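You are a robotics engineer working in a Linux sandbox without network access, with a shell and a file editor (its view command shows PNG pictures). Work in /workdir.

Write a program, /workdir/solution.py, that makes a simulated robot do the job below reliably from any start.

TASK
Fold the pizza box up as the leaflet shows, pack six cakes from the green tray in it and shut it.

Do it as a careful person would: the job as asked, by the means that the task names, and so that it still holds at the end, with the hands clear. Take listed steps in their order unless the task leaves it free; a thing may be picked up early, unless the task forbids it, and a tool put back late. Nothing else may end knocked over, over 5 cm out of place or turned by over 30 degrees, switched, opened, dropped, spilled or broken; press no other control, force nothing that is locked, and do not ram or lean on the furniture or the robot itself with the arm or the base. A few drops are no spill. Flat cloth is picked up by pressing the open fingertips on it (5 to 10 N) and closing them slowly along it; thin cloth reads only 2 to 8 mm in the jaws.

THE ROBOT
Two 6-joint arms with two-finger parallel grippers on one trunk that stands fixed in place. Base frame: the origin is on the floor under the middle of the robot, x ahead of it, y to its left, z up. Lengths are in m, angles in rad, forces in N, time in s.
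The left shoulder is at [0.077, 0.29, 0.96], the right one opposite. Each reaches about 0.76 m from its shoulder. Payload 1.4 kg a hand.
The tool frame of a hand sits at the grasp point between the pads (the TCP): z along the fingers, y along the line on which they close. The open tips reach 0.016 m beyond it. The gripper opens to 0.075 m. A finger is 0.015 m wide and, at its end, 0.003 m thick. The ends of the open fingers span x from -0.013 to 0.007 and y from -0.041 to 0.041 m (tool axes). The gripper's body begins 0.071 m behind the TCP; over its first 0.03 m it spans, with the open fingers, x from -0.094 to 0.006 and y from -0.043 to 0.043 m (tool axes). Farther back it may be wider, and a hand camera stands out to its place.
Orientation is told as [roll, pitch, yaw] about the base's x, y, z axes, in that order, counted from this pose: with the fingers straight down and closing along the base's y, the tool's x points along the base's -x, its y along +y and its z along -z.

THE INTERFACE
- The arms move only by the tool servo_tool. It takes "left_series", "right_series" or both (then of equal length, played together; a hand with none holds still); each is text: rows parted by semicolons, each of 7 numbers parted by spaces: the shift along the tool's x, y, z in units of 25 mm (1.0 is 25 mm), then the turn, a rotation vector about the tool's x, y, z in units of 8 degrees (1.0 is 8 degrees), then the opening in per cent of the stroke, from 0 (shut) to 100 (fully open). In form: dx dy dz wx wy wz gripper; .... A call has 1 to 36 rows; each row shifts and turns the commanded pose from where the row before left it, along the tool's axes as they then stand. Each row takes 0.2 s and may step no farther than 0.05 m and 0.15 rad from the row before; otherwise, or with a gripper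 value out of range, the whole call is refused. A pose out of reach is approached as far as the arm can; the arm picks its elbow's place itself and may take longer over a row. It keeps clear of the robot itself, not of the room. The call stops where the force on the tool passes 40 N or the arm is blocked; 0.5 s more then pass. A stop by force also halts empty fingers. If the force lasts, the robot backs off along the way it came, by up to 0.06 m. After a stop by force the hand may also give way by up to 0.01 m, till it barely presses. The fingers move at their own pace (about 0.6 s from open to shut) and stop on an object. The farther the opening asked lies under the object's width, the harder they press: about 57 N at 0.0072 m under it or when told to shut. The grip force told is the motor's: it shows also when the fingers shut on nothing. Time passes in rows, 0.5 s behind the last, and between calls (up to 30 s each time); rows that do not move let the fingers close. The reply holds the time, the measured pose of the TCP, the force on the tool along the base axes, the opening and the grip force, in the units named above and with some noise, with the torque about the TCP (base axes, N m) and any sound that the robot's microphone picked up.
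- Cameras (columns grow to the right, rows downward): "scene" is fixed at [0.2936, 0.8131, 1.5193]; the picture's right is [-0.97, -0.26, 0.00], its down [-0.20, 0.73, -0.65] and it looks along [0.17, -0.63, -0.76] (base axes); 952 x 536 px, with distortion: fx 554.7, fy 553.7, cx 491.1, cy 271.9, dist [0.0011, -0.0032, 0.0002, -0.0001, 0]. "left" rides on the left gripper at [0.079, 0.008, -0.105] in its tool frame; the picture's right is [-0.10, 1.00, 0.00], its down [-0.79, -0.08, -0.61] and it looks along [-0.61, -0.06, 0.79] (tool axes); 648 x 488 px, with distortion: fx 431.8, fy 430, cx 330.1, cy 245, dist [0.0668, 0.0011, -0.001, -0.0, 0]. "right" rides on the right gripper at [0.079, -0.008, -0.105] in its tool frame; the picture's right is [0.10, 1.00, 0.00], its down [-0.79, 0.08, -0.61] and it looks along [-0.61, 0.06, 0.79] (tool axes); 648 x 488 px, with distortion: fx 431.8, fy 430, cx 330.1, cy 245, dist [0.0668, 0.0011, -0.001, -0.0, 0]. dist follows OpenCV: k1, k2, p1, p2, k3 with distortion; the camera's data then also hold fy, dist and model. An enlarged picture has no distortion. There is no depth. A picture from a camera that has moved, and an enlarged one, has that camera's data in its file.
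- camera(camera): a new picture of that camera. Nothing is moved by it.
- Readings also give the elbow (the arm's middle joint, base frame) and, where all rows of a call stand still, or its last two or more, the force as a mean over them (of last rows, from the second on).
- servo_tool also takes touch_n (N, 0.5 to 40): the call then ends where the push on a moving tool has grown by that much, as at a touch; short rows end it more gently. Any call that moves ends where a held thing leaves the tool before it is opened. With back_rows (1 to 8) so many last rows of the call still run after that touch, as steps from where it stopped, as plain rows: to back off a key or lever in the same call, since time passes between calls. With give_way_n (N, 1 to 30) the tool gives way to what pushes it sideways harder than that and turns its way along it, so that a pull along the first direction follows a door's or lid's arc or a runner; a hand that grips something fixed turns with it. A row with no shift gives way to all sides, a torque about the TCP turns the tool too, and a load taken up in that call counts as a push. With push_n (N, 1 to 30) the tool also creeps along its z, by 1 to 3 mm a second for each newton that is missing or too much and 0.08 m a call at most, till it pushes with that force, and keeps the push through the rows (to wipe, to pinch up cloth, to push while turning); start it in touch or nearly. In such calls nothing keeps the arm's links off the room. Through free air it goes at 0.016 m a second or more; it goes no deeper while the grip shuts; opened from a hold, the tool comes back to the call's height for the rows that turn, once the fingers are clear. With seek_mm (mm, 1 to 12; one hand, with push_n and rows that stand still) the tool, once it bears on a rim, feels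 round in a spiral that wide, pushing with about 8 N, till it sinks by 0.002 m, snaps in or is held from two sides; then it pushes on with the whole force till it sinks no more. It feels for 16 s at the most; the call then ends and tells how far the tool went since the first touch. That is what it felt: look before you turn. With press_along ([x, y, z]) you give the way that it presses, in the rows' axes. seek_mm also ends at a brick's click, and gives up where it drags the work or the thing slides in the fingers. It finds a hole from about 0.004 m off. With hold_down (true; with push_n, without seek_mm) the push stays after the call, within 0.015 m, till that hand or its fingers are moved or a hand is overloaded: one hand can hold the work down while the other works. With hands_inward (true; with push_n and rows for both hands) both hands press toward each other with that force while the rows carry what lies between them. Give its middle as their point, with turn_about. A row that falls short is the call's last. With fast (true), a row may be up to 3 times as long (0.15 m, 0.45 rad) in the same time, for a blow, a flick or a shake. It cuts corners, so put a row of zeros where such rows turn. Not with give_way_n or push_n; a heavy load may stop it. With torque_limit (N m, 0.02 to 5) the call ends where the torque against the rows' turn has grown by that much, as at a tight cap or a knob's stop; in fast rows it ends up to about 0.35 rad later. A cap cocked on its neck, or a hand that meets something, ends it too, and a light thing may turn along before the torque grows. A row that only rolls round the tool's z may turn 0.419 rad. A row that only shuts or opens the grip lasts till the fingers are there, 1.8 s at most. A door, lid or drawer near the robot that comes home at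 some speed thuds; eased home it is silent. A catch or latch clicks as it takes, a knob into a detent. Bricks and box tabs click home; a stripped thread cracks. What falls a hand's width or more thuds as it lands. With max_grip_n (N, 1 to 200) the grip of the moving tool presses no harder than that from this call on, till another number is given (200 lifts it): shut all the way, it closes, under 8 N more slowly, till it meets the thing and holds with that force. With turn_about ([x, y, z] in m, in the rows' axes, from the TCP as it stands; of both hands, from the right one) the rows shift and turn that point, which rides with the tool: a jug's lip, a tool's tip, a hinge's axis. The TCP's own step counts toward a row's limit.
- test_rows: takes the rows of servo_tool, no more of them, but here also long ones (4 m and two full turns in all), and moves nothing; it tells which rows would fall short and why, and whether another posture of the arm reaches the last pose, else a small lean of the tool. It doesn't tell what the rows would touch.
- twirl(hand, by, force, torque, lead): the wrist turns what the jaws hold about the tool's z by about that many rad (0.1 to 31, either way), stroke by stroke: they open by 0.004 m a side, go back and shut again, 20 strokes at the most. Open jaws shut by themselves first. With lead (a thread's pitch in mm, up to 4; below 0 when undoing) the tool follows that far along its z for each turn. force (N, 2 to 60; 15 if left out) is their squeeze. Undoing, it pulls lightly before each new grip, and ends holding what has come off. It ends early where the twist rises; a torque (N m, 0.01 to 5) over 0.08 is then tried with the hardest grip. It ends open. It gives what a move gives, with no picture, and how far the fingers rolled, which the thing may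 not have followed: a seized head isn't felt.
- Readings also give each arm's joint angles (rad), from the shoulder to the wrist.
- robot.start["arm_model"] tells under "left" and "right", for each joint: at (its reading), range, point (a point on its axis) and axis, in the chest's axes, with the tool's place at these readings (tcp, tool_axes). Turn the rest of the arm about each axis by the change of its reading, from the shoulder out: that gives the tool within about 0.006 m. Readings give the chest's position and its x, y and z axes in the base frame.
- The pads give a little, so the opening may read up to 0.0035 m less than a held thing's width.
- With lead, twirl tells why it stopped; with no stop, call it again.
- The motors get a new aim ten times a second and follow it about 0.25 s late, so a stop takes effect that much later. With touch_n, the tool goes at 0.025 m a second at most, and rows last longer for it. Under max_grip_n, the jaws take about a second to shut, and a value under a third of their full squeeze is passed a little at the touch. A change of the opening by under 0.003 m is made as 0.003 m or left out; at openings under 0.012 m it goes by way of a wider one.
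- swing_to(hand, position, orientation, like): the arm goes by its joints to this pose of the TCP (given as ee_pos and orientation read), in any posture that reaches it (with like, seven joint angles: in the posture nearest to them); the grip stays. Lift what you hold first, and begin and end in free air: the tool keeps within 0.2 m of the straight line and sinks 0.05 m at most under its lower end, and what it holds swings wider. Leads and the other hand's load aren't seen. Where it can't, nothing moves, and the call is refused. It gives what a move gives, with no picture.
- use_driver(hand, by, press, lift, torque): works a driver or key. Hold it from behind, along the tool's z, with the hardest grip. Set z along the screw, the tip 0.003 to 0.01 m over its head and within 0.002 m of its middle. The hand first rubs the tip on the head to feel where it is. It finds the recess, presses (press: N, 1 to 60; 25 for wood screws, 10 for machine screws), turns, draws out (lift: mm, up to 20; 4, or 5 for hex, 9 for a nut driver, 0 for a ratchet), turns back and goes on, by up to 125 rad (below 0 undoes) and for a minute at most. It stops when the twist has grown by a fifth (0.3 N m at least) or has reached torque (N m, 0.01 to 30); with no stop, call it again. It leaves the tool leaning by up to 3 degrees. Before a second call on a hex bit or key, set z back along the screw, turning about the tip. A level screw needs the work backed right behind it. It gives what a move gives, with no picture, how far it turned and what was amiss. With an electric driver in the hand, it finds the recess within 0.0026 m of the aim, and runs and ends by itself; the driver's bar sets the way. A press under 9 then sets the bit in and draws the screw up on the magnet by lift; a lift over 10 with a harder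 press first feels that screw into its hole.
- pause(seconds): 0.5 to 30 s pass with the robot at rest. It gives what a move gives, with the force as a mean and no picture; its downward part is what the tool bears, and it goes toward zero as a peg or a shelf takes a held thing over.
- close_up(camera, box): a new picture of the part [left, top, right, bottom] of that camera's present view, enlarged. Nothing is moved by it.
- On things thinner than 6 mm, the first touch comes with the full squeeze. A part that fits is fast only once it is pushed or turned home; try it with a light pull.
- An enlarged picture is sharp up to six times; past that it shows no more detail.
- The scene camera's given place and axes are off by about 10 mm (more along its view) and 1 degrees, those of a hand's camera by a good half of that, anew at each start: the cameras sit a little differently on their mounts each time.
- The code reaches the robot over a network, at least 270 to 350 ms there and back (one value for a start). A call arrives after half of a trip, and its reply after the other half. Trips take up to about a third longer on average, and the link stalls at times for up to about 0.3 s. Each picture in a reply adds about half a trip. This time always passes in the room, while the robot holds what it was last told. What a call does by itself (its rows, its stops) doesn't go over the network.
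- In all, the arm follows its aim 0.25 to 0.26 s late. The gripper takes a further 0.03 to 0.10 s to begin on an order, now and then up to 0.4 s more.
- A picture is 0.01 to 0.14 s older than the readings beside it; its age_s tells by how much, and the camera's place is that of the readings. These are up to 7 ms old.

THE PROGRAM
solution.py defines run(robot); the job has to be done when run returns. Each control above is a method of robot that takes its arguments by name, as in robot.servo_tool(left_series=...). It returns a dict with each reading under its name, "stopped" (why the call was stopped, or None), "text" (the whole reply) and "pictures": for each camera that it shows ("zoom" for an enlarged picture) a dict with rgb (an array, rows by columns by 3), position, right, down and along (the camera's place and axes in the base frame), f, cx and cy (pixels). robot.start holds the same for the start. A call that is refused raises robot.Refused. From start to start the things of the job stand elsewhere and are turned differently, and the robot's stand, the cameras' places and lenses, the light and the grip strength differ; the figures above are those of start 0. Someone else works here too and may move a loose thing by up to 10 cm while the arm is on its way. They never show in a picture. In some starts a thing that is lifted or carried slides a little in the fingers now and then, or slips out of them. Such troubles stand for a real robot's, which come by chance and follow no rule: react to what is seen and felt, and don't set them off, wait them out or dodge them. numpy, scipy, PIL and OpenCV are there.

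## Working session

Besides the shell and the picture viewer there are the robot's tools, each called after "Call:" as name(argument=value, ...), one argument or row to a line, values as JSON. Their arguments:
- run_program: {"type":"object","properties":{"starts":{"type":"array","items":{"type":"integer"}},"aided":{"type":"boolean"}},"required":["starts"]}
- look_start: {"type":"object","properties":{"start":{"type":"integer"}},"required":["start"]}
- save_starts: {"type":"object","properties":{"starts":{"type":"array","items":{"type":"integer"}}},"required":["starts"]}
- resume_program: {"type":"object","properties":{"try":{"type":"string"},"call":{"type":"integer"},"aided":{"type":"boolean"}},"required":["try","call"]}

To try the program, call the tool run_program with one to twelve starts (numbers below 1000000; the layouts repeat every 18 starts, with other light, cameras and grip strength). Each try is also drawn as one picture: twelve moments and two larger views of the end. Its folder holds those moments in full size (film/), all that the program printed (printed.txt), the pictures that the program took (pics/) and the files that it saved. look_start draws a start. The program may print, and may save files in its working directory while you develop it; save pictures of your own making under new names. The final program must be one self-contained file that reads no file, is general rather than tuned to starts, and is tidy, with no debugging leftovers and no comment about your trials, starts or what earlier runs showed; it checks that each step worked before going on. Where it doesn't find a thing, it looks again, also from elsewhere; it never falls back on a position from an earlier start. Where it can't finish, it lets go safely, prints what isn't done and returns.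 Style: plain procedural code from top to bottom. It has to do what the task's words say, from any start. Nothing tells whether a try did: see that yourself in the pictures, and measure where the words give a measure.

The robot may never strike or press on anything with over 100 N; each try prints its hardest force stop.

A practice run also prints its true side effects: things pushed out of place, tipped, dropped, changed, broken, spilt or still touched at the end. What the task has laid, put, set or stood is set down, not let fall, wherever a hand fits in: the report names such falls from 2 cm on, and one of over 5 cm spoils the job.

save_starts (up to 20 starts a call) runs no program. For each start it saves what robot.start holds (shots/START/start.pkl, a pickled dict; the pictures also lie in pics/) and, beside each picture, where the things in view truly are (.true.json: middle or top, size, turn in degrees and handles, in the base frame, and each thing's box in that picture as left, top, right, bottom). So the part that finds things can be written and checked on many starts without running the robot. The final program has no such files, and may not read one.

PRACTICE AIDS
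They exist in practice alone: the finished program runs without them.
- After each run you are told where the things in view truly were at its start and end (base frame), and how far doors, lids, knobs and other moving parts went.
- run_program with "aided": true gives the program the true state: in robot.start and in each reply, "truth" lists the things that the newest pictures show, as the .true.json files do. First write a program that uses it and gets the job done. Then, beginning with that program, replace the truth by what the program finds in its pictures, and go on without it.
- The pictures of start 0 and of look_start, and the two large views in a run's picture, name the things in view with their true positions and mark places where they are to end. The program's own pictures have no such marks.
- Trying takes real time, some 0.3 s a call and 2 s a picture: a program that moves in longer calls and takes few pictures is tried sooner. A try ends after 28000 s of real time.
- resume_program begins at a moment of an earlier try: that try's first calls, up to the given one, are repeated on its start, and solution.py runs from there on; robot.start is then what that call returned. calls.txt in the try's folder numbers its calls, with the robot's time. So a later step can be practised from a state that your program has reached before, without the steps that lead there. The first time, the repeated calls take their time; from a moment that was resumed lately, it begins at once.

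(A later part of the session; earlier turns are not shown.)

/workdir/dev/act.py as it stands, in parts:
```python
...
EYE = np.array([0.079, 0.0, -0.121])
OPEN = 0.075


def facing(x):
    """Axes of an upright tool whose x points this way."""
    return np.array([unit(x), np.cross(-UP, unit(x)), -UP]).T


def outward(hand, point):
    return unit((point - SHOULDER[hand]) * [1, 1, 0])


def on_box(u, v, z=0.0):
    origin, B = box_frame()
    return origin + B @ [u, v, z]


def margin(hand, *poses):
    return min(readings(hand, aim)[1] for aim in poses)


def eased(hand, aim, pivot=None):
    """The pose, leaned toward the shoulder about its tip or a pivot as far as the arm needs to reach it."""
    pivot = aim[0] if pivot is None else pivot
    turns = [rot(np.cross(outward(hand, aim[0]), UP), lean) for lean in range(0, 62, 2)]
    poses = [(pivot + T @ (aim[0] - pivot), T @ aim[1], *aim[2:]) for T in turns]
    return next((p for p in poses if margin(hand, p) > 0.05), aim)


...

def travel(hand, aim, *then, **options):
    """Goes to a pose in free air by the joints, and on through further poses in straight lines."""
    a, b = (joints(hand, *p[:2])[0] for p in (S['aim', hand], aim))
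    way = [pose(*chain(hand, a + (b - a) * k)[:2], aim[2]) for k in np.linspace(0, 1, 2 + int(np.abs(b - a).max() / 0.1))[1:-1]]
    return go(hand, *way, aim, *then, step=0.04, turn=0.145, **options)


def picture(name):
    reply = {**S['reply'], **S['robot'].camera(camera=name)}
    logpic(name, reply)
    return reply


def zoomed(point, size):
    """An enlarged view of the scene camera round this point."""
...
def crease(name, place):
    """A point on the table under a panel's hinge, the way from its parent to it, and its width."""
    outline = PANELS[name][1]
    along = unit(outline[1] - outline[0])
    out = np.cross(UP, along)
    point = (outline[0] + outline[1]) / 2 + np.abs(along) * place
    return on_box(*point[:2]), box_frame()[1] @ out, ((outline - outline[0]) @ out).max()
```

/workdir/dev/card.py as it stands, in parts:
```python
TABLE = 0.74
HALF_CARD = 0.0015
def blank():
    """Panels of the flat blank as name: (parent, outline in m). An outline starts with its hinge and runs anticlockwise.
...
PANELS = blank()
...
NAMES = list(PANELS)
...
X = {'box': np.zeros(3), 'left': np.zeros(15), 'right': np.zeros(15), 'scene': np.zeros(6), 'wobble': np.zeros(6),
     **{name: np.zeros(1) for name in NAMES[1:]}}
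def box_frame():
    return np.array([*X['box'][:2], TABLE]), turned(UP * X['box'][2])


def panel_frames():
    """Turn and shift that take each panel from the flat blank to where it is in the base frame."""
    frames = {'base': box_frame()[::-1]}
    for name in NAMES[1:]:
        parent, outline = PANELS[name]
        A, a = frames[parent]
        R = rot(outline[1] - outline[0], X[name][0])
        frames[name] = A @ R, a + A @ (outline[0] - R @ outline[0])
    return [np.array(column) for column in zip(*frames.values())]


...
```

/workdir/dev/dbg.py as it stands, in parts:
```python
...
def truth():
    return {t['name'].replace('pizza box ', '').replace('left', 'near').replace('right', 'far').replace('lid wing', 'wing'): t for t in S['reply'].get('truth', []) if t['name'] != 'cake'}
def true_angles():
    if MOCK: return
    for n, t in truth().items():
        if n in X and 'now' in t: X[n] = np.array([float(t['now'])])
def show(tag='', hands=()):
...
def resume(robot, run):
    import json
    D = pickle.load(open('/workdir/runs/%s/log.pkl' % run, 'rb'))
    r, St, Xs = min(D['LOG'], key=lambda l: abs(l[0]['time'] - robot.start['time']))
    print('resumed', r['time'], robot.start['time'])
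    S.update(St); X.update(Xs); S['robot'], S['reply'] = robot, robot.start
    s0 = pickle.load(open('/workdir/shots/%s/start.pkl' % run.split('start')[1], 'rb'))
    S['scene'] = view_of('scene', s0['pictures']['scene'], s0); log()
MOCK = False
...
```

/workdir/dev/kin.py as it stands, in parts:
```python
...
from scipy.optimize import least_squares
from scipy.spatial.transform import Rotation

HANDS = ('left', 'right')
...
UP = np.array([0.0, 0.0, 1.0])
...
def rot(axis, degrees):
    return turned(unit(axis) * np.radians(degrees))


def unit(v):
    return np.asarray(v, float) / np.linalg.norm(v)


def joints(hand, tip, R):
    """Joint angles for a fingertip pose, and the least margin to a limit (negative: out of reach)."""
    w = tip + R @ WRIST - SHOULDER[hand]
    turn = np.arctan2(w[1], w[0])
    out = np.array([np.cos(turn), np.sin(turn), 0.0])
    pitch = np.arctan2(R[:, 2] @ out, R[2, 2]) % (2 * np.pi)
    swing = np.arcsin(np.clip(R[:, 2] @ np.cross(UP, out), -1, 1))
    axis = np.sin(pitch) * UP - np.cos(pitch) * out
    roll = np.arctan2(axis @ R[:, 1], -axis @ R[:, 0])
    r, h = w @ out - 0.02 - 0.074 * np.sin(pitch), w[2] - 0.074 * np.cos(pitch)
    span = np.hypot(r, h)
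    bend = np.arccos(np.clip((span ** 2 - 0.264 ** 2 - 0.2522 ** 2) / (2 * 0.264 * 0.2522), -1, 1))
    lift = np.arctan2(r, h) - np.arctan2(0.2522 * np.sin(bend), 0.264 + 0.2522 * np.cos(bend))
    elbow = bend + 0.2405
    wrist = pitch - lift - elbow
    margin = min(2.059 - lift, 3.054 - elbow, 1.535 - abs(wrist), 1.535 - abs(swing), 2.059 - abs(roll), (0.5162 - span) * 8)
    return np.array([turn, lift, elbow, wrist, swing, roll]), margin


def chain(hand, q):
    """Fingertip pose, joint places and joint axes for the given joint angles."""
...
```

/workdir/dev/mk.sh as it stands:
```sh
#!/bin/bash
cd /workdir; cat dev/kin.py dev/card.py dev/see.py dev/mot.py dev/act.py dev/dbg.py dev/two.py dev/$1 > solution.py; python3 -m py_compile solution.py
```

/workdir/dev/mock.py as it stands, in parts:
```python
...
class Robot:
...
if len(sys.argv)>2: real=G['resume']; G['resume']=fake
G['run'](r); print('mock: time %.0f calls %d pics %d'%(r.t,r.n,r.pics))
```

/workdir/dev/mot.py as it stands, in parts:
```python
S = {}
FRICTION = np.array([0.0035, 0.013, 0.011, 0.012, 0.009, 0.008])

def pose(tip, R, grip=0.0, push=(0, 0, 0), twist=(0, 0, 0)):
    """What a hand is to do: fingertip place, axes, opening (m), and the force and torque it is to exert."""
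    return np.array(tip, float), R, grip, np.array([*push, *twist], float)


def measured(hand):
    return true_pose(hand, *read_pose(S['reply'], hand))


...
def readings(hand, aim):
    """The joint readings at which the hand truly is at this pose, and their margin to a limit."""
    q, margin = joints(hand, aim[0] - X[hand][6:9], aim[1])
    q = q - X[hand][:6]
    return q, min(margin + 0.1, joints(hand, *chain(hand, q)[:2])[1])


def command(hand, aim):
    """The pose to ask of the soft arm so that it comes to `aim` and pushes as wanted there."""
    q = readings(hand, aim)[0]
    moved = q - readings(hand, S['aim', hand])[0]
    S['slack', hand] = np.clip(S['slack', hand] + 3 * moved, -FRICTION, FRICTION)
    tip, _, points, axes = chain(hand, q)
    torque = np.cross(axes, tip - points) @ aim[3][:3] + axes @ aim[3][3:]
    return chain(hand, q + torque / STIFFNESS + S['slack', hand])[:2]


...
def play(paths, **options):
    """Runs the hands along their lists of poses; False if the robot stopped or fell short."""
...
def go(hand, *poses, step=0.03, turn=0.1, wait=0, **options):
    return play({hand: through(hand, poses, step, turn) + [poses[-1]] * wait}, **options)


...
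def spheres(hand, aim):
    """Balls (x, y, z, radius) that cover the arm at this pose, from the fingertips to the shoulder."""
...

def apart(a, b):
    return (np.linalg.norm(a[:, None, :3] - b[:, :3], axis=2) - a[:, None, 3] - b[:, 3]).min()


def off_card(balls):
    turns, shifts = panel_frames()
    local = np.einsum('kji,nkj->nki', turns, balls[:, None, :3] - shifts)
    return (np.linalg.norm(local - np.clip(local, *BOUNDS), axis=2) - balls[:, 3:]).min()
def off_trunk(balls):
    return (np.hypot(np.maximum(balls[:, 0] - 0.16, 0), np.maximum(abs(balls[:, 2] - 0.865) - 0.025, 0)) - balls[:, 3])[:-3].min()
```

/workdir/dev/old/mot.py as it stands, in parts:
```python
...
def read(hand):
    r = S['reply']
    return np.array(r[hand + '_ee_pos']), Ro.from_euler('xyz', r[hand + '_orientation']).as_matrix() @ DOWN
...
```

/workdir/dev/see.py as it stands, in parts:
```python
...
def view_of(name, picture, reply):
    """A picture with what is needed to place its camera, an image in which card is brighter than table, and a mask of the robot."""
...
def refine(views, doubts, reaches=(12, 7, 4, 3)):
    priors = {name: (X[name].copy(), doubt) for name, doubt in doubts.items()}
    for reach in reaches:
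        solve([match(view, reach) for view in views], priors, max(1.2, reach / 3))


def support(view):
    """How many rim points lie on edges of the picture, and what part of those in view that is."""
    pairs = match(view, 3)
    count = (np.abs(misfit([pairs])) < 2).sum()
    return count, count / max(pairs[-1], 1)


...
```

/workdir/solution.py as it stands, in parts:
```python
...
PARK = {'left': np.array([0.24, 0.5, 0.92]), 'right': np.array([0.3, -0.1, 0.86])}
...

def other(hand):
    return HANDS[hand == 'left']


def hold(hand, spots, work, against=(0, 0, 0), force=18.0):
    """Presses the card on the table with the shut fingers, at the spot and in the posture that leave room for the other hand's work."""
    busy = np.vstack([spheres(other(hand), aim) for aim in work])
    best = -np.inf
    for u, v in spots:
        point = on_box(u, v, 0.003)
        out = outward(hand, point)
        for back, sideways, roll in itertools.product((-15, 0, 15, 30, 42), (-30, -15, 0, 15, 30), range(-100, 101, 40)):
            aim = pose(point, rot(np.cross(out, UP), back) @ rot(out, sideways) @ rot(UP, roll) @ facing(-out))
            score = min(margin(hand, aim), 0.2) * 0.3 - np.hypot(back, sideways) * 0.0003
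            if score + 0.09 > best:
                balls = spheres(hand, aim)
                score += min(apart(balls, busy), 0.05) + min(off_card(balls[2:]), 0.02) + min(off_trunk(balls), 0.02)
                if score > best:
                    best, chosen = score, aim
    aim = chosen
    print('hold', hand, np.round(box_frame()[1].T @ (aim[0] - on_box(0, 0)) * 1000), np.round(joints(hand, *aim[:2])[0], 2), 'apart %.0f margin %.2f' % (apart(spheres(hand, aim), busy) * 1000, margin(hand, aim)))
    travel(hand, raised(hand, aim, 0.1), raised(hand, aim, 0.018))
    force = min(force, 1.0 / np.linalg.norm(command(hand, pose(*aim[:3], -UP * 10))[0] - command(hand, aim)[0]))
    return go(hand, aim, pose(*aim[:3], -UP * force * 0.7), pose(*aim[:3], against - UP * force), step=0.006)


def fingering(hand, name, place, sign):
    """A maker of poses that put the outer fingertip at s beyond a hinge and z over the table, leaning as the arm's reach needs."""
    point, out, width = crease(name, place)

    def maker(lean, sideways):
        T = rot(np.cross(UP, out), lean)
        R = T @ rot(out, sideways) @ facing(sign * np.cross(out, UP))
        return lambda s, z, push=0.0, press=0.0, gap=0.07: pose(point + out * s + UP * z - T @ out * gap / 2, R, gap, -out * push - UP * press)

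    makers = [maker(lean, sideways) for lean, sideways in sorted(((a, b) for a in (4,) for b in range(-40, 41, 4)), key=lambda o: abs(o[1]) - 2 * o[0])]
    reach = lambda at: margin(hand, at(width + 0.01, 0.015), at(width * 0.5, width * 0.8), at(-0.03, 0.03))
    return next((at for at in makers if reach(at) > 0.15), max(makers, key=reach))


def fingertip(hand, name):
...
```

View /tmp/a.png

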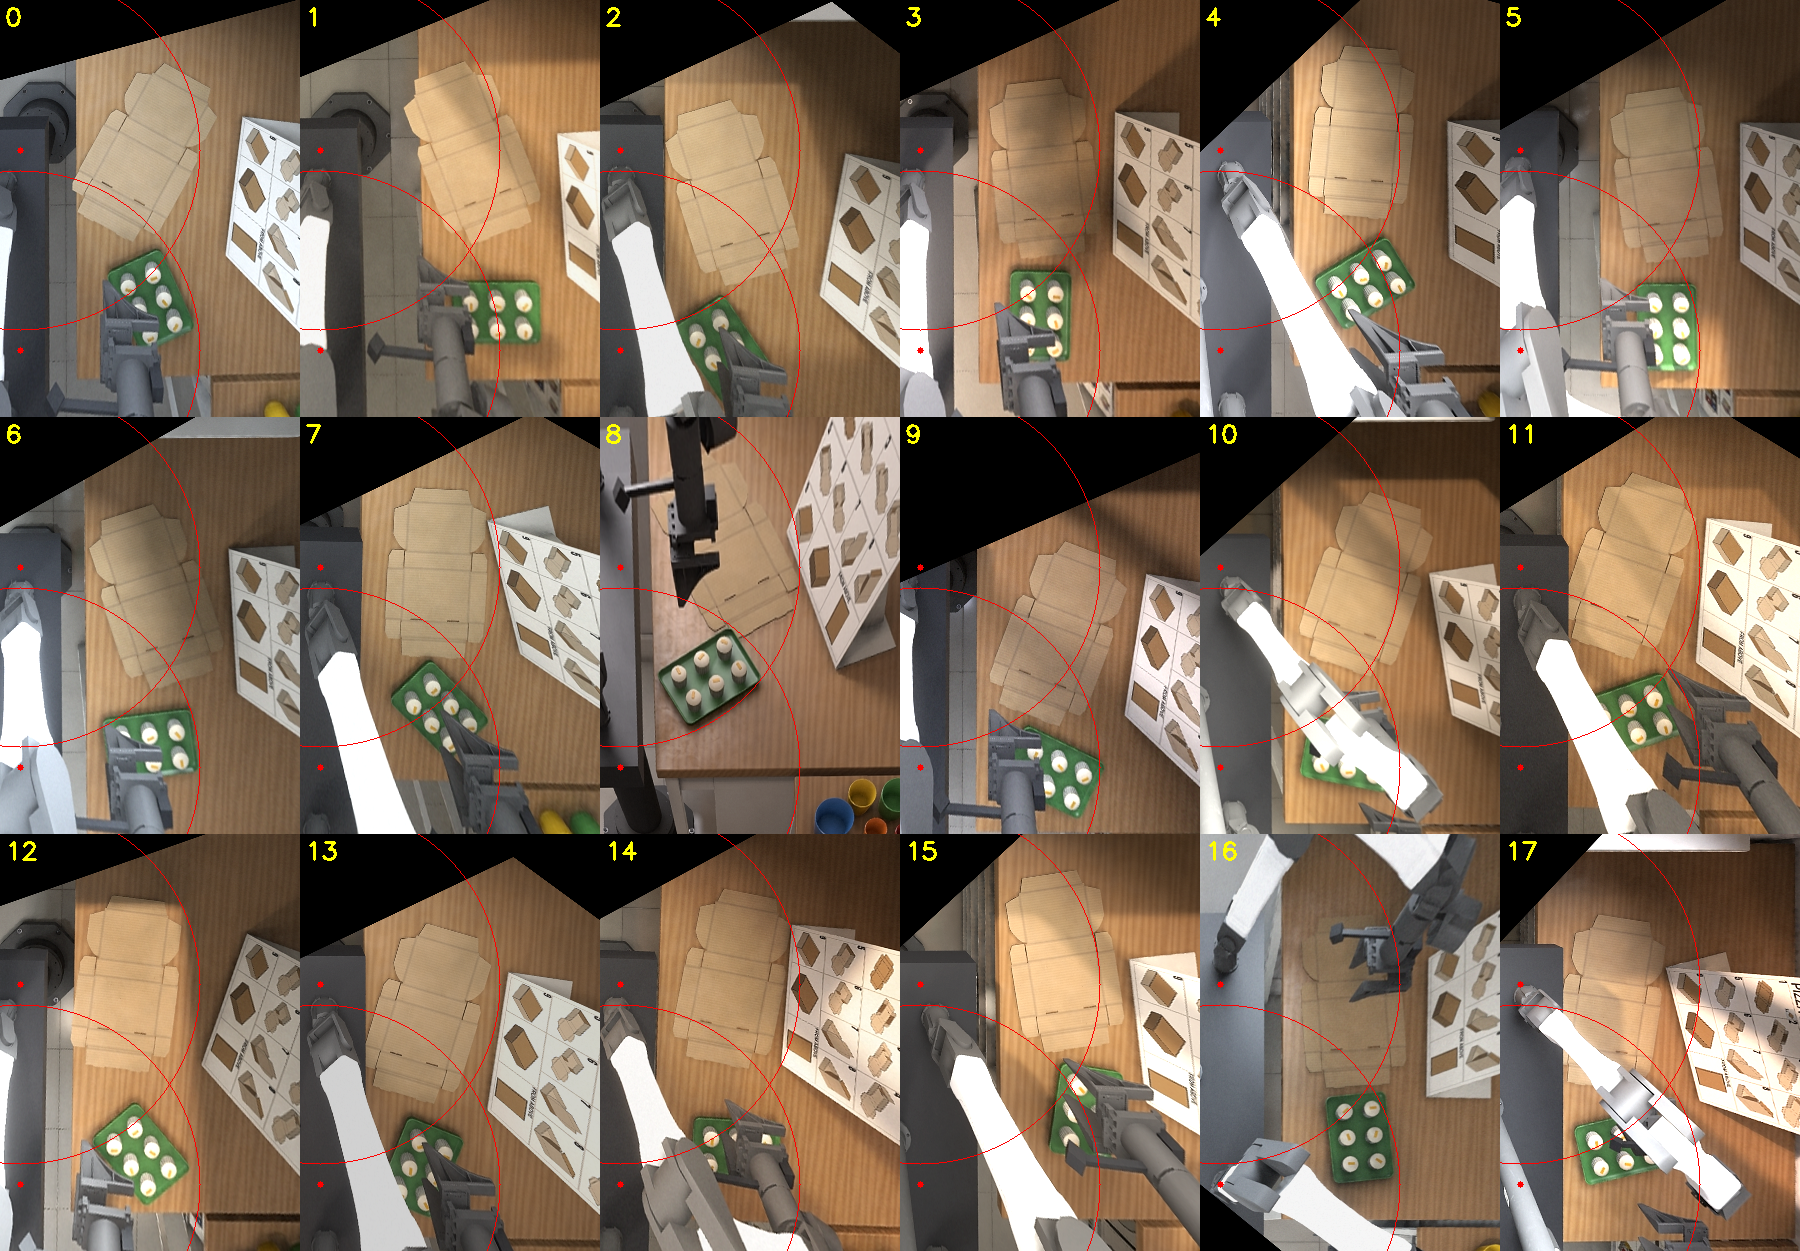

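```bash
cd /workdir; cp dev/two.py dev/old/two_v2.py; mv dev/e[5-9].py dev/e1[0-5].py dev/calib*.py dev/fit?.py dev/off.py dev/old/; python3 - <<'EOF'
import re
s=open('dev/card.py').read()
s=s.replace('''def panel_frames():
    """Turn and shift that take each panel from the flat blank to where it is in the base frame."""''','''def panel_frames(angles={}):
    """Turn and shift that take each panel from the flat blank to where it is, or would be with these hinge angles."""''')
s=s.replace("R = rot(outline[1] - outline[0], X[name][0])","R = rot(outline[1] - outline[0], angles.get(name, X[name][0]))")
open('dev/card.py','w').write(s)
s=open('dev/mot.py').read()
s=s.replace('''FRICTION = np.array([0.0035, 0.013, 0.011, 0.012, 0.009, 0.008])''','''FRICTION = np.array([0.0035, 0.015, 0.011, 0.012, 0.009, 0.008])
FLEX = np.array([0.0005, 0.0005, 0.00025])''')
s=s.replace('''    q = readings(hand, aim)[0]
    moved = q - readings(hand, S['aim', hand])[0]
''','''    q, before = (readings(hand, (p[0] + FLEX * p[3][:3], p[1]))[0] for p in (aim, S['aim', hand]))
    moved = readings(hand, aim)[0] - readings(hand, S['aim', hand])[0]
''').replace('''    q, before = (readings(hand, (p[0] + FLEX * p[3][:3], p[1]))[0] for p in (aim, S['aim', hand]))
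''','''    q = readings(hand, (aim[0] + FLEX * aim[3][:3], aim[1]))[0]
''')
s=s.replace('''def apart(a, b):
    return (np.linalg.norm(a[:, None, :3] - b[:, :3], axis=2) - a[:, None, 3] - b[:, 3]).min()


def off_card(balls):
    turns, shifts = panel_frames()
''','''def apart(a, b):
    return (cdist(a[:, :3], b[:, :3]) - a[:, 3:] - b[:, 3]).min()


def off_card(balls, frames=None):
    turns, shifts = frames or panel_frames()
''')
open('dev/mot.py','w').write(s)
s=open('dev/kin.py').read()
s=s.replace("from scipy.spatial.transform","from scipy.spatial.distance import cdist\nfrom scipy.spatial.transform")
s=s.replace('''def unit(v):''','''def cross(a, b):
    return np.array([a[1] * b[2] - a[2] * b[1], a[2] * b[0] - a[0] * b[2], a[0] * b[1] - a[1] * b[0]])


def unit(v):''').replace('np.cross','cross')
open('dev/kin.py','w').write(s)
s=open('dev/act.py').read()
a=s.index('def travel'); b=s.index('def picture')
s=s[:a]+'''def other(hand):
    return HANDS[hand == 'left']


def raised(hand, aim, height):
    return eased(hand, pose([*aim[0][:2], max(aim[0][2], TABLE + height)], aim[1], aim[2]))


def parked(hand):
    return pose(PARK[hand], facing(-outward(hand, PARK[hand])), S['aim', hand][2])


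def route(hand, aim):
    """A way through free air to this pose, and the room that it leaves beyond what is needed."""
    start, rest, frames = pose(*S['aim', hand][:3]), spheres(other(hand), S['aim', other(hand)]), panel_frames()

    def room(p):
        balls = spheres(hand, p)
        return np.array([apart(balls, rest) - 0.045, off_card(balls, frames) - 0.025, off_trunk(balls) - 0.015,
                         (balls[:, 2] - balls[:, 3]).min() - TABLE - 0.05, margin(hand, p) * 0.1])

    excused = np.minimum(np.minimum(room(start), room(aim)) - 0.003, 0)
    best = -np.inf, None
    for stops in [[]] + [[raised(hand, p, height) for p in (start, aim)] for height in (0.15, 0.22, 0.3)] + [
            [raised(hand, start, height), parked(hand), raised(hand, aim, height)] for height in (0.1, 0.3)]:
        q = [joints(hand, *p[:2])[0] for p in [start, *stops, aim]]
        way = [pose(*chain(hand, a + (b - a) * k)[:2], aim[2]) for a, b in zip(q, q[1:])
               for k in np.linspace(0, 1, 2 + int(np.linalg.norm((b - a) * [1.3, 1.3, 1, 1, 1, 1]) / 0.13))[1:]]
        best = max(best, (min((room(p) - excused).min() for p in way), way), key=lambda option: option[0])
        if best[0] >= 0:
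            break
    return best[::-1]


def travel(hand, aim, *then, **options):
    """Goes to a pose through free air, and on through further poses in straight lines. An idle other arm makes room."""
    way, room = route(hand, aim)
    idle = S['aim', other(hand)]
    if not idle[3].any() and (room < 0 or apart(spheres(hand, aim), spheres(other(hand), idle)) < 0.045):
        go(other(hand), *route(other(hand), parked(other(hand)))[0], step=0.045, turn=0.145)
        way, room = route(hand, aim)
    if room < -0.005: print('  tight route', hand, round(room * 1000))
    return go(hand, *way, *then, step=0.045, turn=0.145, **options)


'''+s[b:]
s=s.replace("OPEN = 0.075\n","OPEN = 0.075\nPARK = {'left': np.array([0.2, 0.56, 1.0]), 'right': np.array([0.28, -0.3, 0.92])}\n").replace('np.cross','cross')
open('dev/act.py','w').write(s)
EOF
cat > dev/two.py <<'EOF'


SPRINGBACK = [0, 13, 17, 22, 35, 54, 71, 102, 119, 135, 165], [0, 0, 3, 5, 14, 24, 34, 51, 65, 80, 108]
CREASE_MOMENT = 1.3


class Trouble(Exception):
    pass


def springs_back(name, peak):
    X[name] = np.maximum(X[name], np.interp(peak, *SPRINGBACK))


def withdraw(hand, distance=0.08):
    """Eases off and draws the hand back along its fingers, or upward where that is out of reach."""
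    aim = pose(*S['aim', hand][:3])
    back = pose(aim[0] - aim[1][:, 2] * distance, *aim[1:3])
    go(hand, aim, back if margin(hand, back) > 0.03 else raised(hand, aim, aim[0][2] - TABLE + distance))


def hovering(hand, aim, distance=0.08):
    return eased(hand, pose(aim[0] - aim[1][:, 2] * distance, *aim[1:3]))


def stances(hand, spots):
    """Poses in which the shut fingers can press on the card at these spots, each with its merit."""
    frames, found = panel_frames(), []
    for u, v in spots:
        point = on_box(u, v, 0.003)
        out = outward(hand, point)
        for back, sideways, roll in itertools.product((-15, 0, 15, 28, 40), (-30, -15, 0, 15, 30), range(-100, 101, 40)):
            aim = pose(point, rot(cross(out, UP), back) @ rot(out, sideways) @ rot(UP, roll) @ facing(-out))
            reach = margin(hand, aim)
            if reach > 0.05:
                balls = spheres(hand, aim)
                room = min(off_card(balls[2:], frames), 0.015) + min(off_trunk(balls), 0.02)
                found.append((min(reach, 0.25) * 0.15 - np.hypot(back, sideways) * 0.0003 + 2 * room, aim))
    return found


def team_up(hand, works, holds):
    """The best pair of a work for this hand, given as (merit, poses, particulars), and a hold for the other one."""
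    works = [(merit + min(margin(hand, *poses), 0.2) * 0.3, poses, how) for merit, poses, how in works]
    holds = [(merit, aim, np.vstack([spheres(other(hand), p) for p in (aim, hovering(other(hand), aim))])) for merit, aim in holds]
    pairs = []
    for merit, poses, how in sorted(works, key=lambda work: -work[0])[:8]:
        busy = np.vstack([spheres(hand, p) for p in poses])
        merit += 2 * min(min(off_trunk(spheres(hand, p)) for p in poses), 0.02)
        pairs += [(merit + worth + 2 * min(apart(balls, busy), 0.05), how, aim, poses) for worth, aim, balls in holds]
    _, how, aim, poses = max(pairs, key=lambda pair: pair[0])
    plan_info(hand, how, aim, poses)
    return how, aim, poses[0]


def press(hand, aim, against=(0, 0, 0), force=18.0):
    force = min(force, 1.0 / np.linalg.norm(command(hand, pose(*aim[:3], -UP * 10))[0] - command(hand, aim)[0]))
    go(hand, pose(aim[0] - aim[1][:, 2] * 0.015, *aim[1:3]))
    return go(hand, aim, pose(*aim[:3], -UP * force * 0.7), pose(*aim[:3], against - UP * force), step=0.006)


def get_ready(hand, works, holds):
    """Brings both hands over their places and looks; returns the particulars of the work and the hold."""
    how, stance, first = team_up(hand, works, holds)
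    travel(hand, first)
    travel(other(hand), hovering(other(hand), stance))
    look()
    return how, stance


def section(name, place, sign, sideways):
    """An upright plane across a crease of the base: a point under the crease, the way outward, the axes of a tool that closes in it."""
    outline = PANELS[name][1]
    along = unit(outline[1] - outline[0])
    out = box_frame()[1] @ cross(UP, along)
    return on_box(*((outline[0] + outline[1]) / 2 + np.abs(along) * place)[:2]), out, rot(out, sideways) @ facing(sign * cross(out, UP))


def finger(plane, s, z, push=0.0, down=0.0, gap=0.07, lean=4.0, which=1):
    """The pose that has the outer fingertip (or the inner one) at s beyond the crease and z over the table, and pushes inward and down."""
    point, out, R = plane
    T = rot(cross(UP, out), lean)
    return pose(point + out * s + UP * z - which * T @ out * gap / 2, T @ R, gap, -out * push - UP * down)


def fingertip(hand, plane, which=1):
    """Where that fingertip has got to in the plane."""
    point, out, _ = plane
    tip, R = measured(hand)
    tip = tip - FLEX * S['aim', hand][3][:3] + which * R[:, 1] * np.sign(R[:, 1] @ out) * S['reply'][hand + '_grip_width'] / 2
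    return np.array([out, UP]) @ (tip - point)


def catch_path(plane, width, force, resistance):
    """Carries a flap's edge up by friction."""
    path = []
    for a in np.radians(np.cumsum([0, 0] + [2 * (0.051 / width) ** 0.5] * 14 + [3.5] * 6)):
        along, across = force * np.cos(a), resistance * min(1, 0.12 + a / 0.24)
        path.append(finger(plane, width * np.cos(a), width * np.sin(a), along * np.cos(a) + across * np.sin(a), along * np.sin(a) - across * np.cos(a)))
    return path


def sweep_pose(plane, width, angle, resistance):
    """Holds a flap at this angle: up to upright with the finger's face behind its edge, from there with the tip on its back."""
    a = np.radians(angle)
    depth = 0.014
    if angle <= 90:
        push = resistance * np.interp(angle, [20, 90], [1.6, 1])
        return finger(plane, width * np.cos(a) + 0.001, max(0.002, width * np.sin(a) - depth), push, (push * np.sin(a) - resistance) * np.cos(a),
                      np.interp(angle, [50, 90], [0.07, 0.03]))
    radius, force = width - depth, resistance * width / (width - depth)
    return finger(plane, radius * np.cos(a) + HALF_CARD * np.sin(a), HALF_CARD + radius * np.sin(a) - HALF_CARD * np.cos(a),
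                  force * np.sin(a), -force * np.cos(a), 0.03)


def raise_flap(hand, name, width, peak, force, places, spots):
    """Raises a flap that is hinged on the base while the other hand holds the base down."""
    resistance = CREASE_MOMENT * np.linalg.norm(np.diff(PANELS[name][1][:2], axis=0)) / width
    works = []
    for how in itertools.product(places, (-1, 1), range(-36, 37, 6)):
        plane = section(name, *how)
        poses = [eased(hand, finger(plane, width + 0.01, 0.09)), finger(plane, width + 0.01, 0.01)]
        works.append((-0.001 * abs(how[2]) - 0.1 * abs(how[0]), poses + [sweep_pose(plane, width, a, 0) for a in np.linspace(30, peak, 4)], how))
    how, stance = get_ready(hand, works, stances(other(hand), spots))
    point, out, R = plane = section(name, *how)
    press(other(hand), stance, out * force * 0.45)
    edge = width * np.cos(np.radians(X[name][0]))
    go(hand, finger(plane, edge + 0.01, 0.015))
    go(hand, finger(plane, edge + 0.01, 0), finger(plane, edge + 0.01, 0, 0, 4), step=0.006, wait=1)
    plane = point + UP * np.clip(fingertip(hand, plane)[1], -0.005, 0.012), out, R; info('table', hand, plane)
    if X[name][0] < np.degrees(0.012 / width):
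        go(hand, finger(plane, edge, 0, 3, 2), finger(plane, edge, 0, force, 2), step=0.005, wait=2); info('edge', hand, plane)
        plane = plane[0] + out * np.clip(fingertip(hand, plane)[0] - edge, -0.006, 0.006), out, R
        play({hand: catch_path(plane, width, force, resistance)}); info('carried', hand, plane)
        s, z = fingertip(hand, plane)
        if np.hypot(s, z) < width - 0.009:
            return False
        springs_back(name, np.degrees(np.arctan2(z, s)))
        edge = width * np.cos(np.radians(X[name][0]))
        go(hand, finger(plane, s + 0.004, z + 0.004), finger(plane, edge + 0.012, z), sweep_pose(plane, width, X[name][0], 0)[:0] or finger(plane, edge + 0.012, max(0.002, width * np.sin(np.radians(X[name][0])) - 0.014)), step=0.02)
        info('again', hand, plane)
    now = X[name][0]
    go(hand, *(sweep_pose(plane, width, a, resistance * min(1, 0.1 + (a - now) / 25)) for a in np.linspace(now, peak - 4, 24)), step=0.02, wait=1)
    aim = peak - 4
    for _ in range(3):
        s, z = fingertip(hand, plane)
        reached = np.degrees(np.arctan2(z - HALF_CARD, s) + HALF_CARD / width); info('reached %.0f' % reached, hand, plane)
        if reached > peak - 2:
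            break
        aim += min(12, peak - reached)
        go(hand, sweep_pose(plane, width, aim, resistance), wait=1)
    springs_back(name, reached)
    now = X[name][0]
    go(hand, *(sweep_pose(plane, width, a, resistance * k) for a, k in zip(np.linspace(reached, min(now, 90), 6), np.linspace(1, 0, 6))),
       finger(plane, width * np.cos(np.radians(now)) + 0.014, width * np.sin(np.radians(now)) - 0.008, gap=0.04))
    return True


def let_go():
    for hand in HANDS:
        withdraw(hand)


def fold_side(where):
    sign = 1 if where == 'near' else -1
    for attempt in range(3):
        done = raise_flap('left', where + ' side', 0.0509, 142, 11, (-0.02, 0.005, 0.03), [(sign * u, v) for u in (0.02, 0.055) for v in (-0.045, -0.015)])
        let_go(); true_angles(); show(where + ' %s' % done)
        if done:
            return


def grasping(name, point, R, gap, angles):
    """The pose of a hand that holds a panel by its faces; point and axes are told for the flat blank."""
    turns, shifts = panel_frames(angles)
    k = NAMES.index(name)
    return pose(turns[k] @ point + shifts[k], turns[k] @ R, gap)


def bend_tab(hand, name, point, into, peak, spots):
    """Takes an ear or a wing by its faces, the fingers pointing this way along it, and turns it in about its crease."""
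    now = X[name][0]
    works = []
    for sign, ahead in itertools.product((-1, 1), (0, -12, 12, 24)):
        R = np.array([cross(sign * UP, into), sign * UP, into]).T
        outline = PANELS[name][1]
        spot = point + cross(UP, unit(outline[1] - outline[0])) * 0.005 * np.sign(R[:, 0] @ cross(UP, outline[1] - outline[0]))
        first = grasping(name, spot, rot(outline[1] - outline[0], ahead) @ R, 0.035, {})
        poses = [hovering(hand, first, 0.06), first] + [grasping(name, spot, R, 0, {name: a}) for a in np.linspace(now + max(ahead, 0), peak, 6)]
        works.append((-0.0005 * abs(ahead), poses, (spot, R, ahead)))
    (spot, R, ahead), stance = get_ready(hand, works, stances(other(hand), spots))
    press(other(hand), stance, force=12)
    now = X[name][0]
    first = grasping(name, spot, rot(outline[1] - outline[0], ahead) @ R, 0.035, {})
    go(hand, hovering(hand, first, 0.04), first, step=0.02, wait=1)
    go(hand, grasping(name, spot, R, 0, {name: now + max(ahead, 0)}), wait=3); show('grip', [hand])
    go(hand, *(grasping(name, spot, R, 0, {name: a}) for a in np.linspace(now + max(ahead, 0), peak, 20)), turn=0.14, wait=2); show('peak', [hand])
    springs_back(name, peak)
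    go(hand, *(grasping(name, spot, R, 0, {name: a}) for a in np.linspace(peak, X[name][0], 8)), turn=0.14)
    go(hand, grasping(name, spot, R, 0.025, {}), wait=2)
    let_go(); true_angles(); show(name)


def fold_ear(where, end):
    u, v = (1 if where == 'far' else -1), (1 if end == 'back' else -1)
    spots = [(-u * 0.07, -0.17), (-u * 0.03, -0.17)] if end == 'front' else [(-u * 0.04, -0.035), (0, -0.035)]
    bend_tab('left', '%s %s ear' % (where, end), np.array([u * 0.127, v * 0.116, HALF_CARD]), np.array([-u, 0.0, 0.0]), 148, spots)
EOF
python3 - <<'EOF'
s=open('/workdir/dev/two.py').read()
s=s.replace("sweep_pose(plane, width, X[name][0], 0)[:0] or ","")
open('/workdir/dev/two.py','w').write(s)
EOF
cat >> dev/dbg.py <<'EOF'
NOVISION = False
def plan_info(hand, how, aim, poses):
    if not MOCK and not S.get('verbose'): return
    h = other(hand); busy = np.vstack([spheres(hand, p) for p in poses])
    hw = [round(float(x), 3) for x in how if np.ndim(x) == 0]
    print('plan', hw, 'm%.2f' % margin(hand, *poses), '| hold', np.round(box_frame()[1].T @ (aim[0] - on_box(0, 0)) * 1000).astype(int)[:2], 'lean%.0f' % np.degrees(np.arccos(-aim[1][2, 2])), 'm%.2f' % margin(h, aim), 'apart%.0f' % (apart(spheres(h, aim), busy) * 1000), 'card%.0f' % (off_card(spheres(h, aim)[2:]) * 1000))
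def info(tag, hand, plane, which=1):
    if MOCK: return
    F = S['reply'][hand + '_wrist_force']
    show('%s %s F%s' % (tag, np.round(fingertip(hand, plane, which) * 1000).astype(int), np.round(np.array([plane[1], UP]) @ F).astype(int)))
def look():
    if MOCK: return
    views = []
    for h in HANDS:
        r = picture(h); true_angles(); views.append(view_of(h, r['pictures'][h], r))
    zoomed(on_box(0, 0.04, 0.03), 0.2); true_angles()
    b = truth()['pizza box']; t = np.array([*b['centre'][:2], np.radians(b['yaw'])]); t[2] = (t[2] + 1.57) % np.pi - 1.57
    X['box'] = t + S.get('gauge', [-0.004, -0.004, 0]); refine(views, {'box': np.array([0.003, 0.003, 0.02])}, (8, 5, 3))
    show('look %s %s' % (np.round((X['box'] - t) * [1000, 1000, 57.3], 1), [round(support(v)[1], 2) for v in views]))
EOF
cat > dev/plan.py <<'EOF'
"""planning-only dry run over box poses: python3 dev/plan.py 'x,y,yaw;...' 'code'"""
import sys,os
args=sys.argv[1:]; sys.argv=['m','3']
src=open('/workdir/dev/mock.py').read(); exec(src[:src.index("G['run'](r)")])
G['show']=G['info']=lambda *a:None
for p in args[0].split(';'):
    x,y,a=map(float,p.split(',')); r=Robot(3); X=G['X']
    for n in X: X[n]=np.zeros_like(X[n])
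    G['begin'](r); X['box']=np.array([x,y,np.radians(a)]); print('==',p)
    try: exec(args[1],G)
    except G['Trouble'] as e: print('TROUBLE',e)
    print('   t=%.0f'%r.t)
EOF
cat > dev/e16.py <<'EOF'


def run(robot):
    resume(robot, '024_start3'); true_angles(); S['verbose'] = True
    fold_side('near'); fold_side('far'); fold_ear('near', 'front'); fold_ear('far', 'front')
EOF
sh dev/mk.sh e16.py; time python3 dev/plan.py '0.412,0.229,7;0.44,0.3,8;0.4,0.05,-10;0.36,0.14,-16' "fold_side('near'); fold_side('far'); fold_ear('near', 'front'); fold_ear('far', 'front')"
```

```text
== 0.412,0.229,7
plan [0.03, -1.0, 0.0] m0.30 | hold [ 20 -45] lean42 m0.33 apart43 card16
LOW right 29
LOW right 29
CARD right 5 0 7
plan [0.03, 1.0, 0.0] m0.23 | hold [-20 -45] lean28 m0.37 apart55 card17
plan [0.0] m0.61 | hold [  70 -170] lean48 m0.58 apart50 card18
LOW right 11
LOW right 1
LOW right 1
plan [0.0] m0.09 | hold [ -70 -170] lean28 m1.10 apart59 card17
   t=143
== 0.44,0.3,8
plan [0.005, -1.0, 6.0] m0.54 | hold [ 20 -45] lean48 m0.07 apart20 card9
CLOSE 25 at 23/25
CLOSE 21 at 0/2
CLOSE 23 at 0/7
plan [-0.02, 1.0, 0.0] m0.09 | hold [-20 -45] lean42 m0.18 apart51 card15
plan [0.0] m0.77 | hold [  30 -170] lean48 m0.15 apart51 card12
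LOW right 24
LOW right 24
plan [0.0] m0.06 | hold [ -70 -170] lean28 m0.77 apart59 card17
   t=154
== 0.4,0.05,-10
plan [0.005, 1.0, 0.0] m0.76 | hold [ 55 -45] lean33 m0.46 apart50 card18
PLATE left 14
plan [0.03, 1.0, -12.0] m0.07 | hold [-55 -45] lean15 m0.30 apart50 card22
REACH left 0.01 3 6 [-0.32  1.36  0.4   1.41 -0.22 -1.72]
plan [0.0] m0.47 | hold [  70 -170] lean30 m0.52 apart61 card15
plan [12.0] m-0.20 | hold [ -70 -170] lean21 m0.76 apart50 card15
REACH left -0.2 4 6 [-0.66  1.46  0.24  1.49 -0.03 -1.85]
REACH left -0.13 0 4 [-0.67  1.45  0.24  1.5  -0.03 -1.85]
REACH left -0.15 15 22 [-0.67  1.46  0.24  1.49 -0.03  0.02]
REACH left -0.15 4 8 [-0.67  1.46  0.24  1.49 -0.03 -0.04]
REACH left -0.15 0 3 [-0.67  1.46  0.24  1.49 -0.03 -0.46]
REACH left -0.15 0 4 [-0.67  1.46  0.24  1.49 -0.03 -0.46]
   t=153
== 0.36,0.14,-16
plan [0.03, -1.0, 0.0] m0.36 | hold [ 55 -45] lean15 m0.39 apart54 card22
PLATE left 7
PLATE left 7
PLATE left 11
PLATE left 11
PLATE left 2
PLATE left 13
plan [0.03, 1.0, 0.0] m0.27 | hold [-20 -45] lean15 m0.76 apart51 card19
plan [12.0] m0.72 | hold [  70 -170] lean21 m1.11 apart63 card18
PLATE left -1
PLATE left -5
PLATE left -5
PLATE left -4
PLATE left -4
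plan [0.0] m0.17 | hold [ -30 -170] lean42 m0.44 apart38 card15
   t=148
real	0m13.072s
user	0m13.117s
sys	0m0.068s
```

```bash
cd /workdir; python3 - <<'EOF'
s=open('/workdir/dev/two.py').read()
s=s.replace("room = min(off_card(balls[2:], frames), 0.015) + min(off_trunk(balls), 0.02)","room = min(off_card(balls[2:], frames), 0.015) + min(off_trunk(balls), 0.02) + min((balls[14:, 2] - balls[14:, 3]).min() - TABLE, 0.05)")
open('/workdir/dev/two.py','w').write(s)
EOF
sh dev/mk.sh e16.py; python3 dev/mock.py 3 46 | grep -v '^-'
```

```text
resumed 128.9 128.9
plan [0.03, -1.0, 0.0] m0.37 | hold [ 20 -45] lean42 m0.30 apart33 card10
CLOSE 28 at 2/8
plan [0.03, 1.0, 0.0] m0.23 | hold [-20 -45] lean28 m0.31 apart55 card17
plan [0.0] m0.67 | hold [  30 -170] lean40 m0.25 apart48 card13
plan [0.0] m0.16 | hold [ -70 -170] lean28 m1.10 apart60 card17
mock: time 276 calls 52 pics 0
```

```bash
cd /workdir; python3 - <<'EOF'
s=open('/workdir/dev/two.py').read()
a=s.index('def team_up'); b=s.index('def press')
s=s[:a]+'''def team_up(works, spots):
    """The best pair of a work, given as (hand, merit, poses, particulars), and a hold for the other hand."""
    pairs = []
    for hand in {work[0] for work in works}:
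        holds = [(merit, aim, np.vstack([spheres(other(hand), p) for p in (aim, hovering(other(hand), aim))])) for merit, aim in stances(other(hand), spots)]
        rated = [(merit + min(margin(hand, *poses), 0.2) * 0.3, poses, how) for worker, merit, poses, how in works if worker == hand]
        for merit, poses, how in sorted(rated, key=lambda work: -work[0])[:12]:
            busy = np.vstack([spheres(hand, p) for p in poses])
            merit += 2 * min(min(off_trunk(spheres(hand, p)) for p in poses), 0.02)
            for worth, aim, balls in holds:
                spin = max(abs(cross(p[0] - aim[0], p[3])[2]) for p in poses)
                pairs.append((merit + worth + 2 * min(apart(balls, busy), 0.05) - 0.2 * max(spin - 0.2, 0), hand, how, aim, poses))
    _, hand, how, aim, poses = max(pairs, key=lambda pair: pair[0])
    plan_info(hand, how, aim, poses)
    return hand, how, aim, poses[0]


'''+s[b:]
a=s.index('def get_ready'); b=s.index('def section')
s=s[:a]+'''def get_ready(works, spots):
    """Brings both hands over their places and looks; returns the working hand, the particulars of its work and the hold."""
    hand, how, stance, first = team_up(works, spots)
    travel(hand, first)
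    travel(other(hand), hovering(other(hand), stance))
    look()
    return hand, how, stance


'''+s[b:]
s=s.replace('def raise_flap(hand, name, width, peak, force, places, spots):','def raise_flap(hands, name, width, peak, force, places, spots):')
s=s.replace('''    for how in itertools.product(places, (-1, 1), range(-36, 37, 6)):
        plane = section(name, *how)
        poses = [eased(hand, finger(plane, width + 0.01, 0.09)), finger(plane, width + 0.01, 0.01)]
        works.append((-0.001 * abs(how[2]) - 0.1 * abs(how[0]), poses + [sweep_pose(plane, width, a, 0) for a in np.linspace(30, peak, 4)], how))
    how, stance = get_ready(hand, works, stances(other(hand), spots))
''','''    for hand, *how in itertools.product(hands, places, (-1, 1), range(-36, 37, 6)):
        plane = section(name, *how)
        poses = [eased(hand, finger(plane, width + 0.01, 0.08)), finger(plane, width + 0.01, 0.005, force)]
        works.append((hand, -0.001 * abs(how[2]) - 0.1 * abs(how[0]), poses + [sweep_pose(plane, width, a, 0) for a in np.linspace(30, peak, 4)], how))
    hand, how, stance = get_ready(works, spots)
''')
s=s.replace('''raise_flap('left', where + ' side', 0.0509, 142, 11, (-0.02, 0.005, 0.03), [(sign * u, v) for u in (0.02, 0.055) for v in (-0.045, -0.015)])''','''raise_flap(HANDS, where + ' side', 0.0509, 142, 11, (-0.045, -0.015, 0.015), [(sign * u, v) for u in (0.02, 0.06) for v in (-0.06, -0.03, 0)])''')
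s=s.replace("works.append((-0.0005 * abs(ahead), poses, (spot, R, ahead)))","works.append((hand, -0.0005 * abs(ahead), poses, (spot, R, ahead)))")
s=s.replace("(spot, R, ahead), stance = get_ready(hand, works, stances(other(hand), spots))","hand, (spot, R, ahead), stance = get_ready(works, spots)")
s=s.replace('''def bend_tab(hand, name,''','''def bend_tab(hands, name,''').replace("for sign, ahead in itertools.product((-1, 1), (0, -12, 12, 24)):","for hand, sign, ahead in itertools.product(hands, (-1, 1), (0, -12, 12, 24)):")
s=s.replace("bend_tab('left', '%s","bend_tab(['left'], '%s")
open('/workdir/dev/two.py','w').write(s)
s=open('/workdir/dev/dbg.py').read()
s=s.replace("print('plan', hw,","print('plan', hand, hw,")
open('/workdir/dev/dbg.py','w').write(s)
EOF
sh dev/mk.sh e16.py; time python3 dev/plan.py '0.412,0.229,7;0.44,0.3,8;0.41,0.27,15;0.4,0.18,0;0.4,0.2,20;0.38,0.2,-10' "fold_side('near'); fold_side('far'); fold_ear('near', 'front'); fold_ear('far', 'front')"
```

```text
== 0.412,0.229,7
plan right [-0.045, -1.0, -24.0] m0.24 | hold [ 60 -30] lean21 m0.29 apart52 card14
plan left [-0.015, 1.0, 0.0] m0.23 | hold [-60 -30] lean15 m0.26 apart47 card17
plan left [0.0] m0.61 | hold [  30 -170] lean40 m0.35 apart48 card13
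plan left [0.0] m0.09 | hold [ -70 -170] lean28 m1.10 apart59 card17
   t=150
== 0.44,0.3,8
plan right [-0.045, -1.0, -36.0] m0.00 | hold [ 60 -30] lean15 m0.52 apart57 card16
REACH right 0.0 23 25 [ 0.98  1.44  0.32  0.85  0.36 -0.66]
REACH right 0.0 0 2 [ 0.97  1.49  0.24  0.88  0.36 -0.66]
REACH right 0.0 0 7 [ 0.98  1.49  0.24  0.89  0.36 -0.66]
plan left [-0.045, 1.0, -12.0] m0.10 | hold [-60 -60] lean28 m0.29 apart66 card7
plan left [0.0] m0.77 | hold [  70 -170] lean42 m0.09 apart47 card16
LOW right 29
LOW right 29
plan left [0.0] m0.06 | hold [ -70 -170] lean28 m0.77 apart59 card17
   t=152
== 0.41,0.27,15
plan right [-0.045, -1.0, -36.0] m0.24 | hold [ 60 -60] lean15 m0.30 apart54 card18
plan left [-0.045, 1.0, 0.0] m0.20 | hold [-60 -60] lean15 m0.19 apart50 card15
plan left [0.0] m0.57 | hold [  30 -170] lean48 m0.33 apart45 card12
LOW right 24
LOW right 24
plan left [12.0] m0.16 | hold [ -70 -170] lean28 m1.02 apart51 card17
   t=159
== 0.4,0.18,0
plan right [-0.015, -1.0, -24.0] m0.42 | hold [60  0] lean15 m0.54 apart49 card16
plan left [-0.015, 1.0, 0.0] m0.22 | hold [-60 -30] lean28 m0.40 apart55 card9
plan left [0.0] m0.59 | hold [  70 -170] lean33 m0.25 apart61 card18
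plan left [0.0] m0.08 | hold [ -70 -170] lean28 m0.88 apart62 card17
   t=155
== 0.4,0.2,20
plan right [-0.015, -1.0, -24.0] m0.29 | hold [60  0] lean15 m0.41 apart56 card18
plan left [0.015, 1.0, -18.0] m0.21 | hold [-20   0] lean40 m0.75 apart54 card13
plan left [0.0] m0.24 | hold [  30 -170] lean40 m0.28 apart26 card13
CLOSE 26 at 2/8
CLOSE 25 at 1/5
plan left [12.0] m0.07 | hold [ -70 -170] lean31 m0.30 apart65 card14
   t=156
== 0.38,0.2,-10
plan left [-0.045, -1.0, 0.0] m0.26 | hold [ 60 -60] lean31 m0.34 apart59 card18
PLATE left 14
PLATE left 5
PLATE left 5
PLATE left 9
PLATE left 10
PLATE left 1
PLATE left 11
plan left [-0.015, 1.0, 0.0] m0.30 | hold [-20 -30] lean40 m0.99 apart55 card13
plan left [0.0] m0.69 | hold [  70 -170] lean21 m0.57 apart62 card18
plan left [0.0] m0.23 | hold [ -70 -170] lean31 m1.01 apart50 card18
PLATE right -16
PLATE right -6
PLATE right -16
   t=148
real	0m45.459s
user	0m45.576s
sys	0m0.052s
```

```bash
cd /workdir; python3 dev/mock.py 3 46 | grep -v '^-'
```

```text
resumed 128.9 128.9
plan right [-0.045, -1.0, -30.0] m0.34 | hold [ 60 -30] lean15 m0.33 apart52 card18
plan left [-0.015, 1.0, -6.0] m0.27 | hold [-20 -30] lean31 m0.30 apart51 card14
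plan left [0.0] m0.67 | hold [  30 -170] lean40 m0.25 apart48 card13
plan left [0.0] m0.16 | hold [ -70 -170] lean28 m1.10 apart60 card17
mock: time 279 calls 53 pics 0
```

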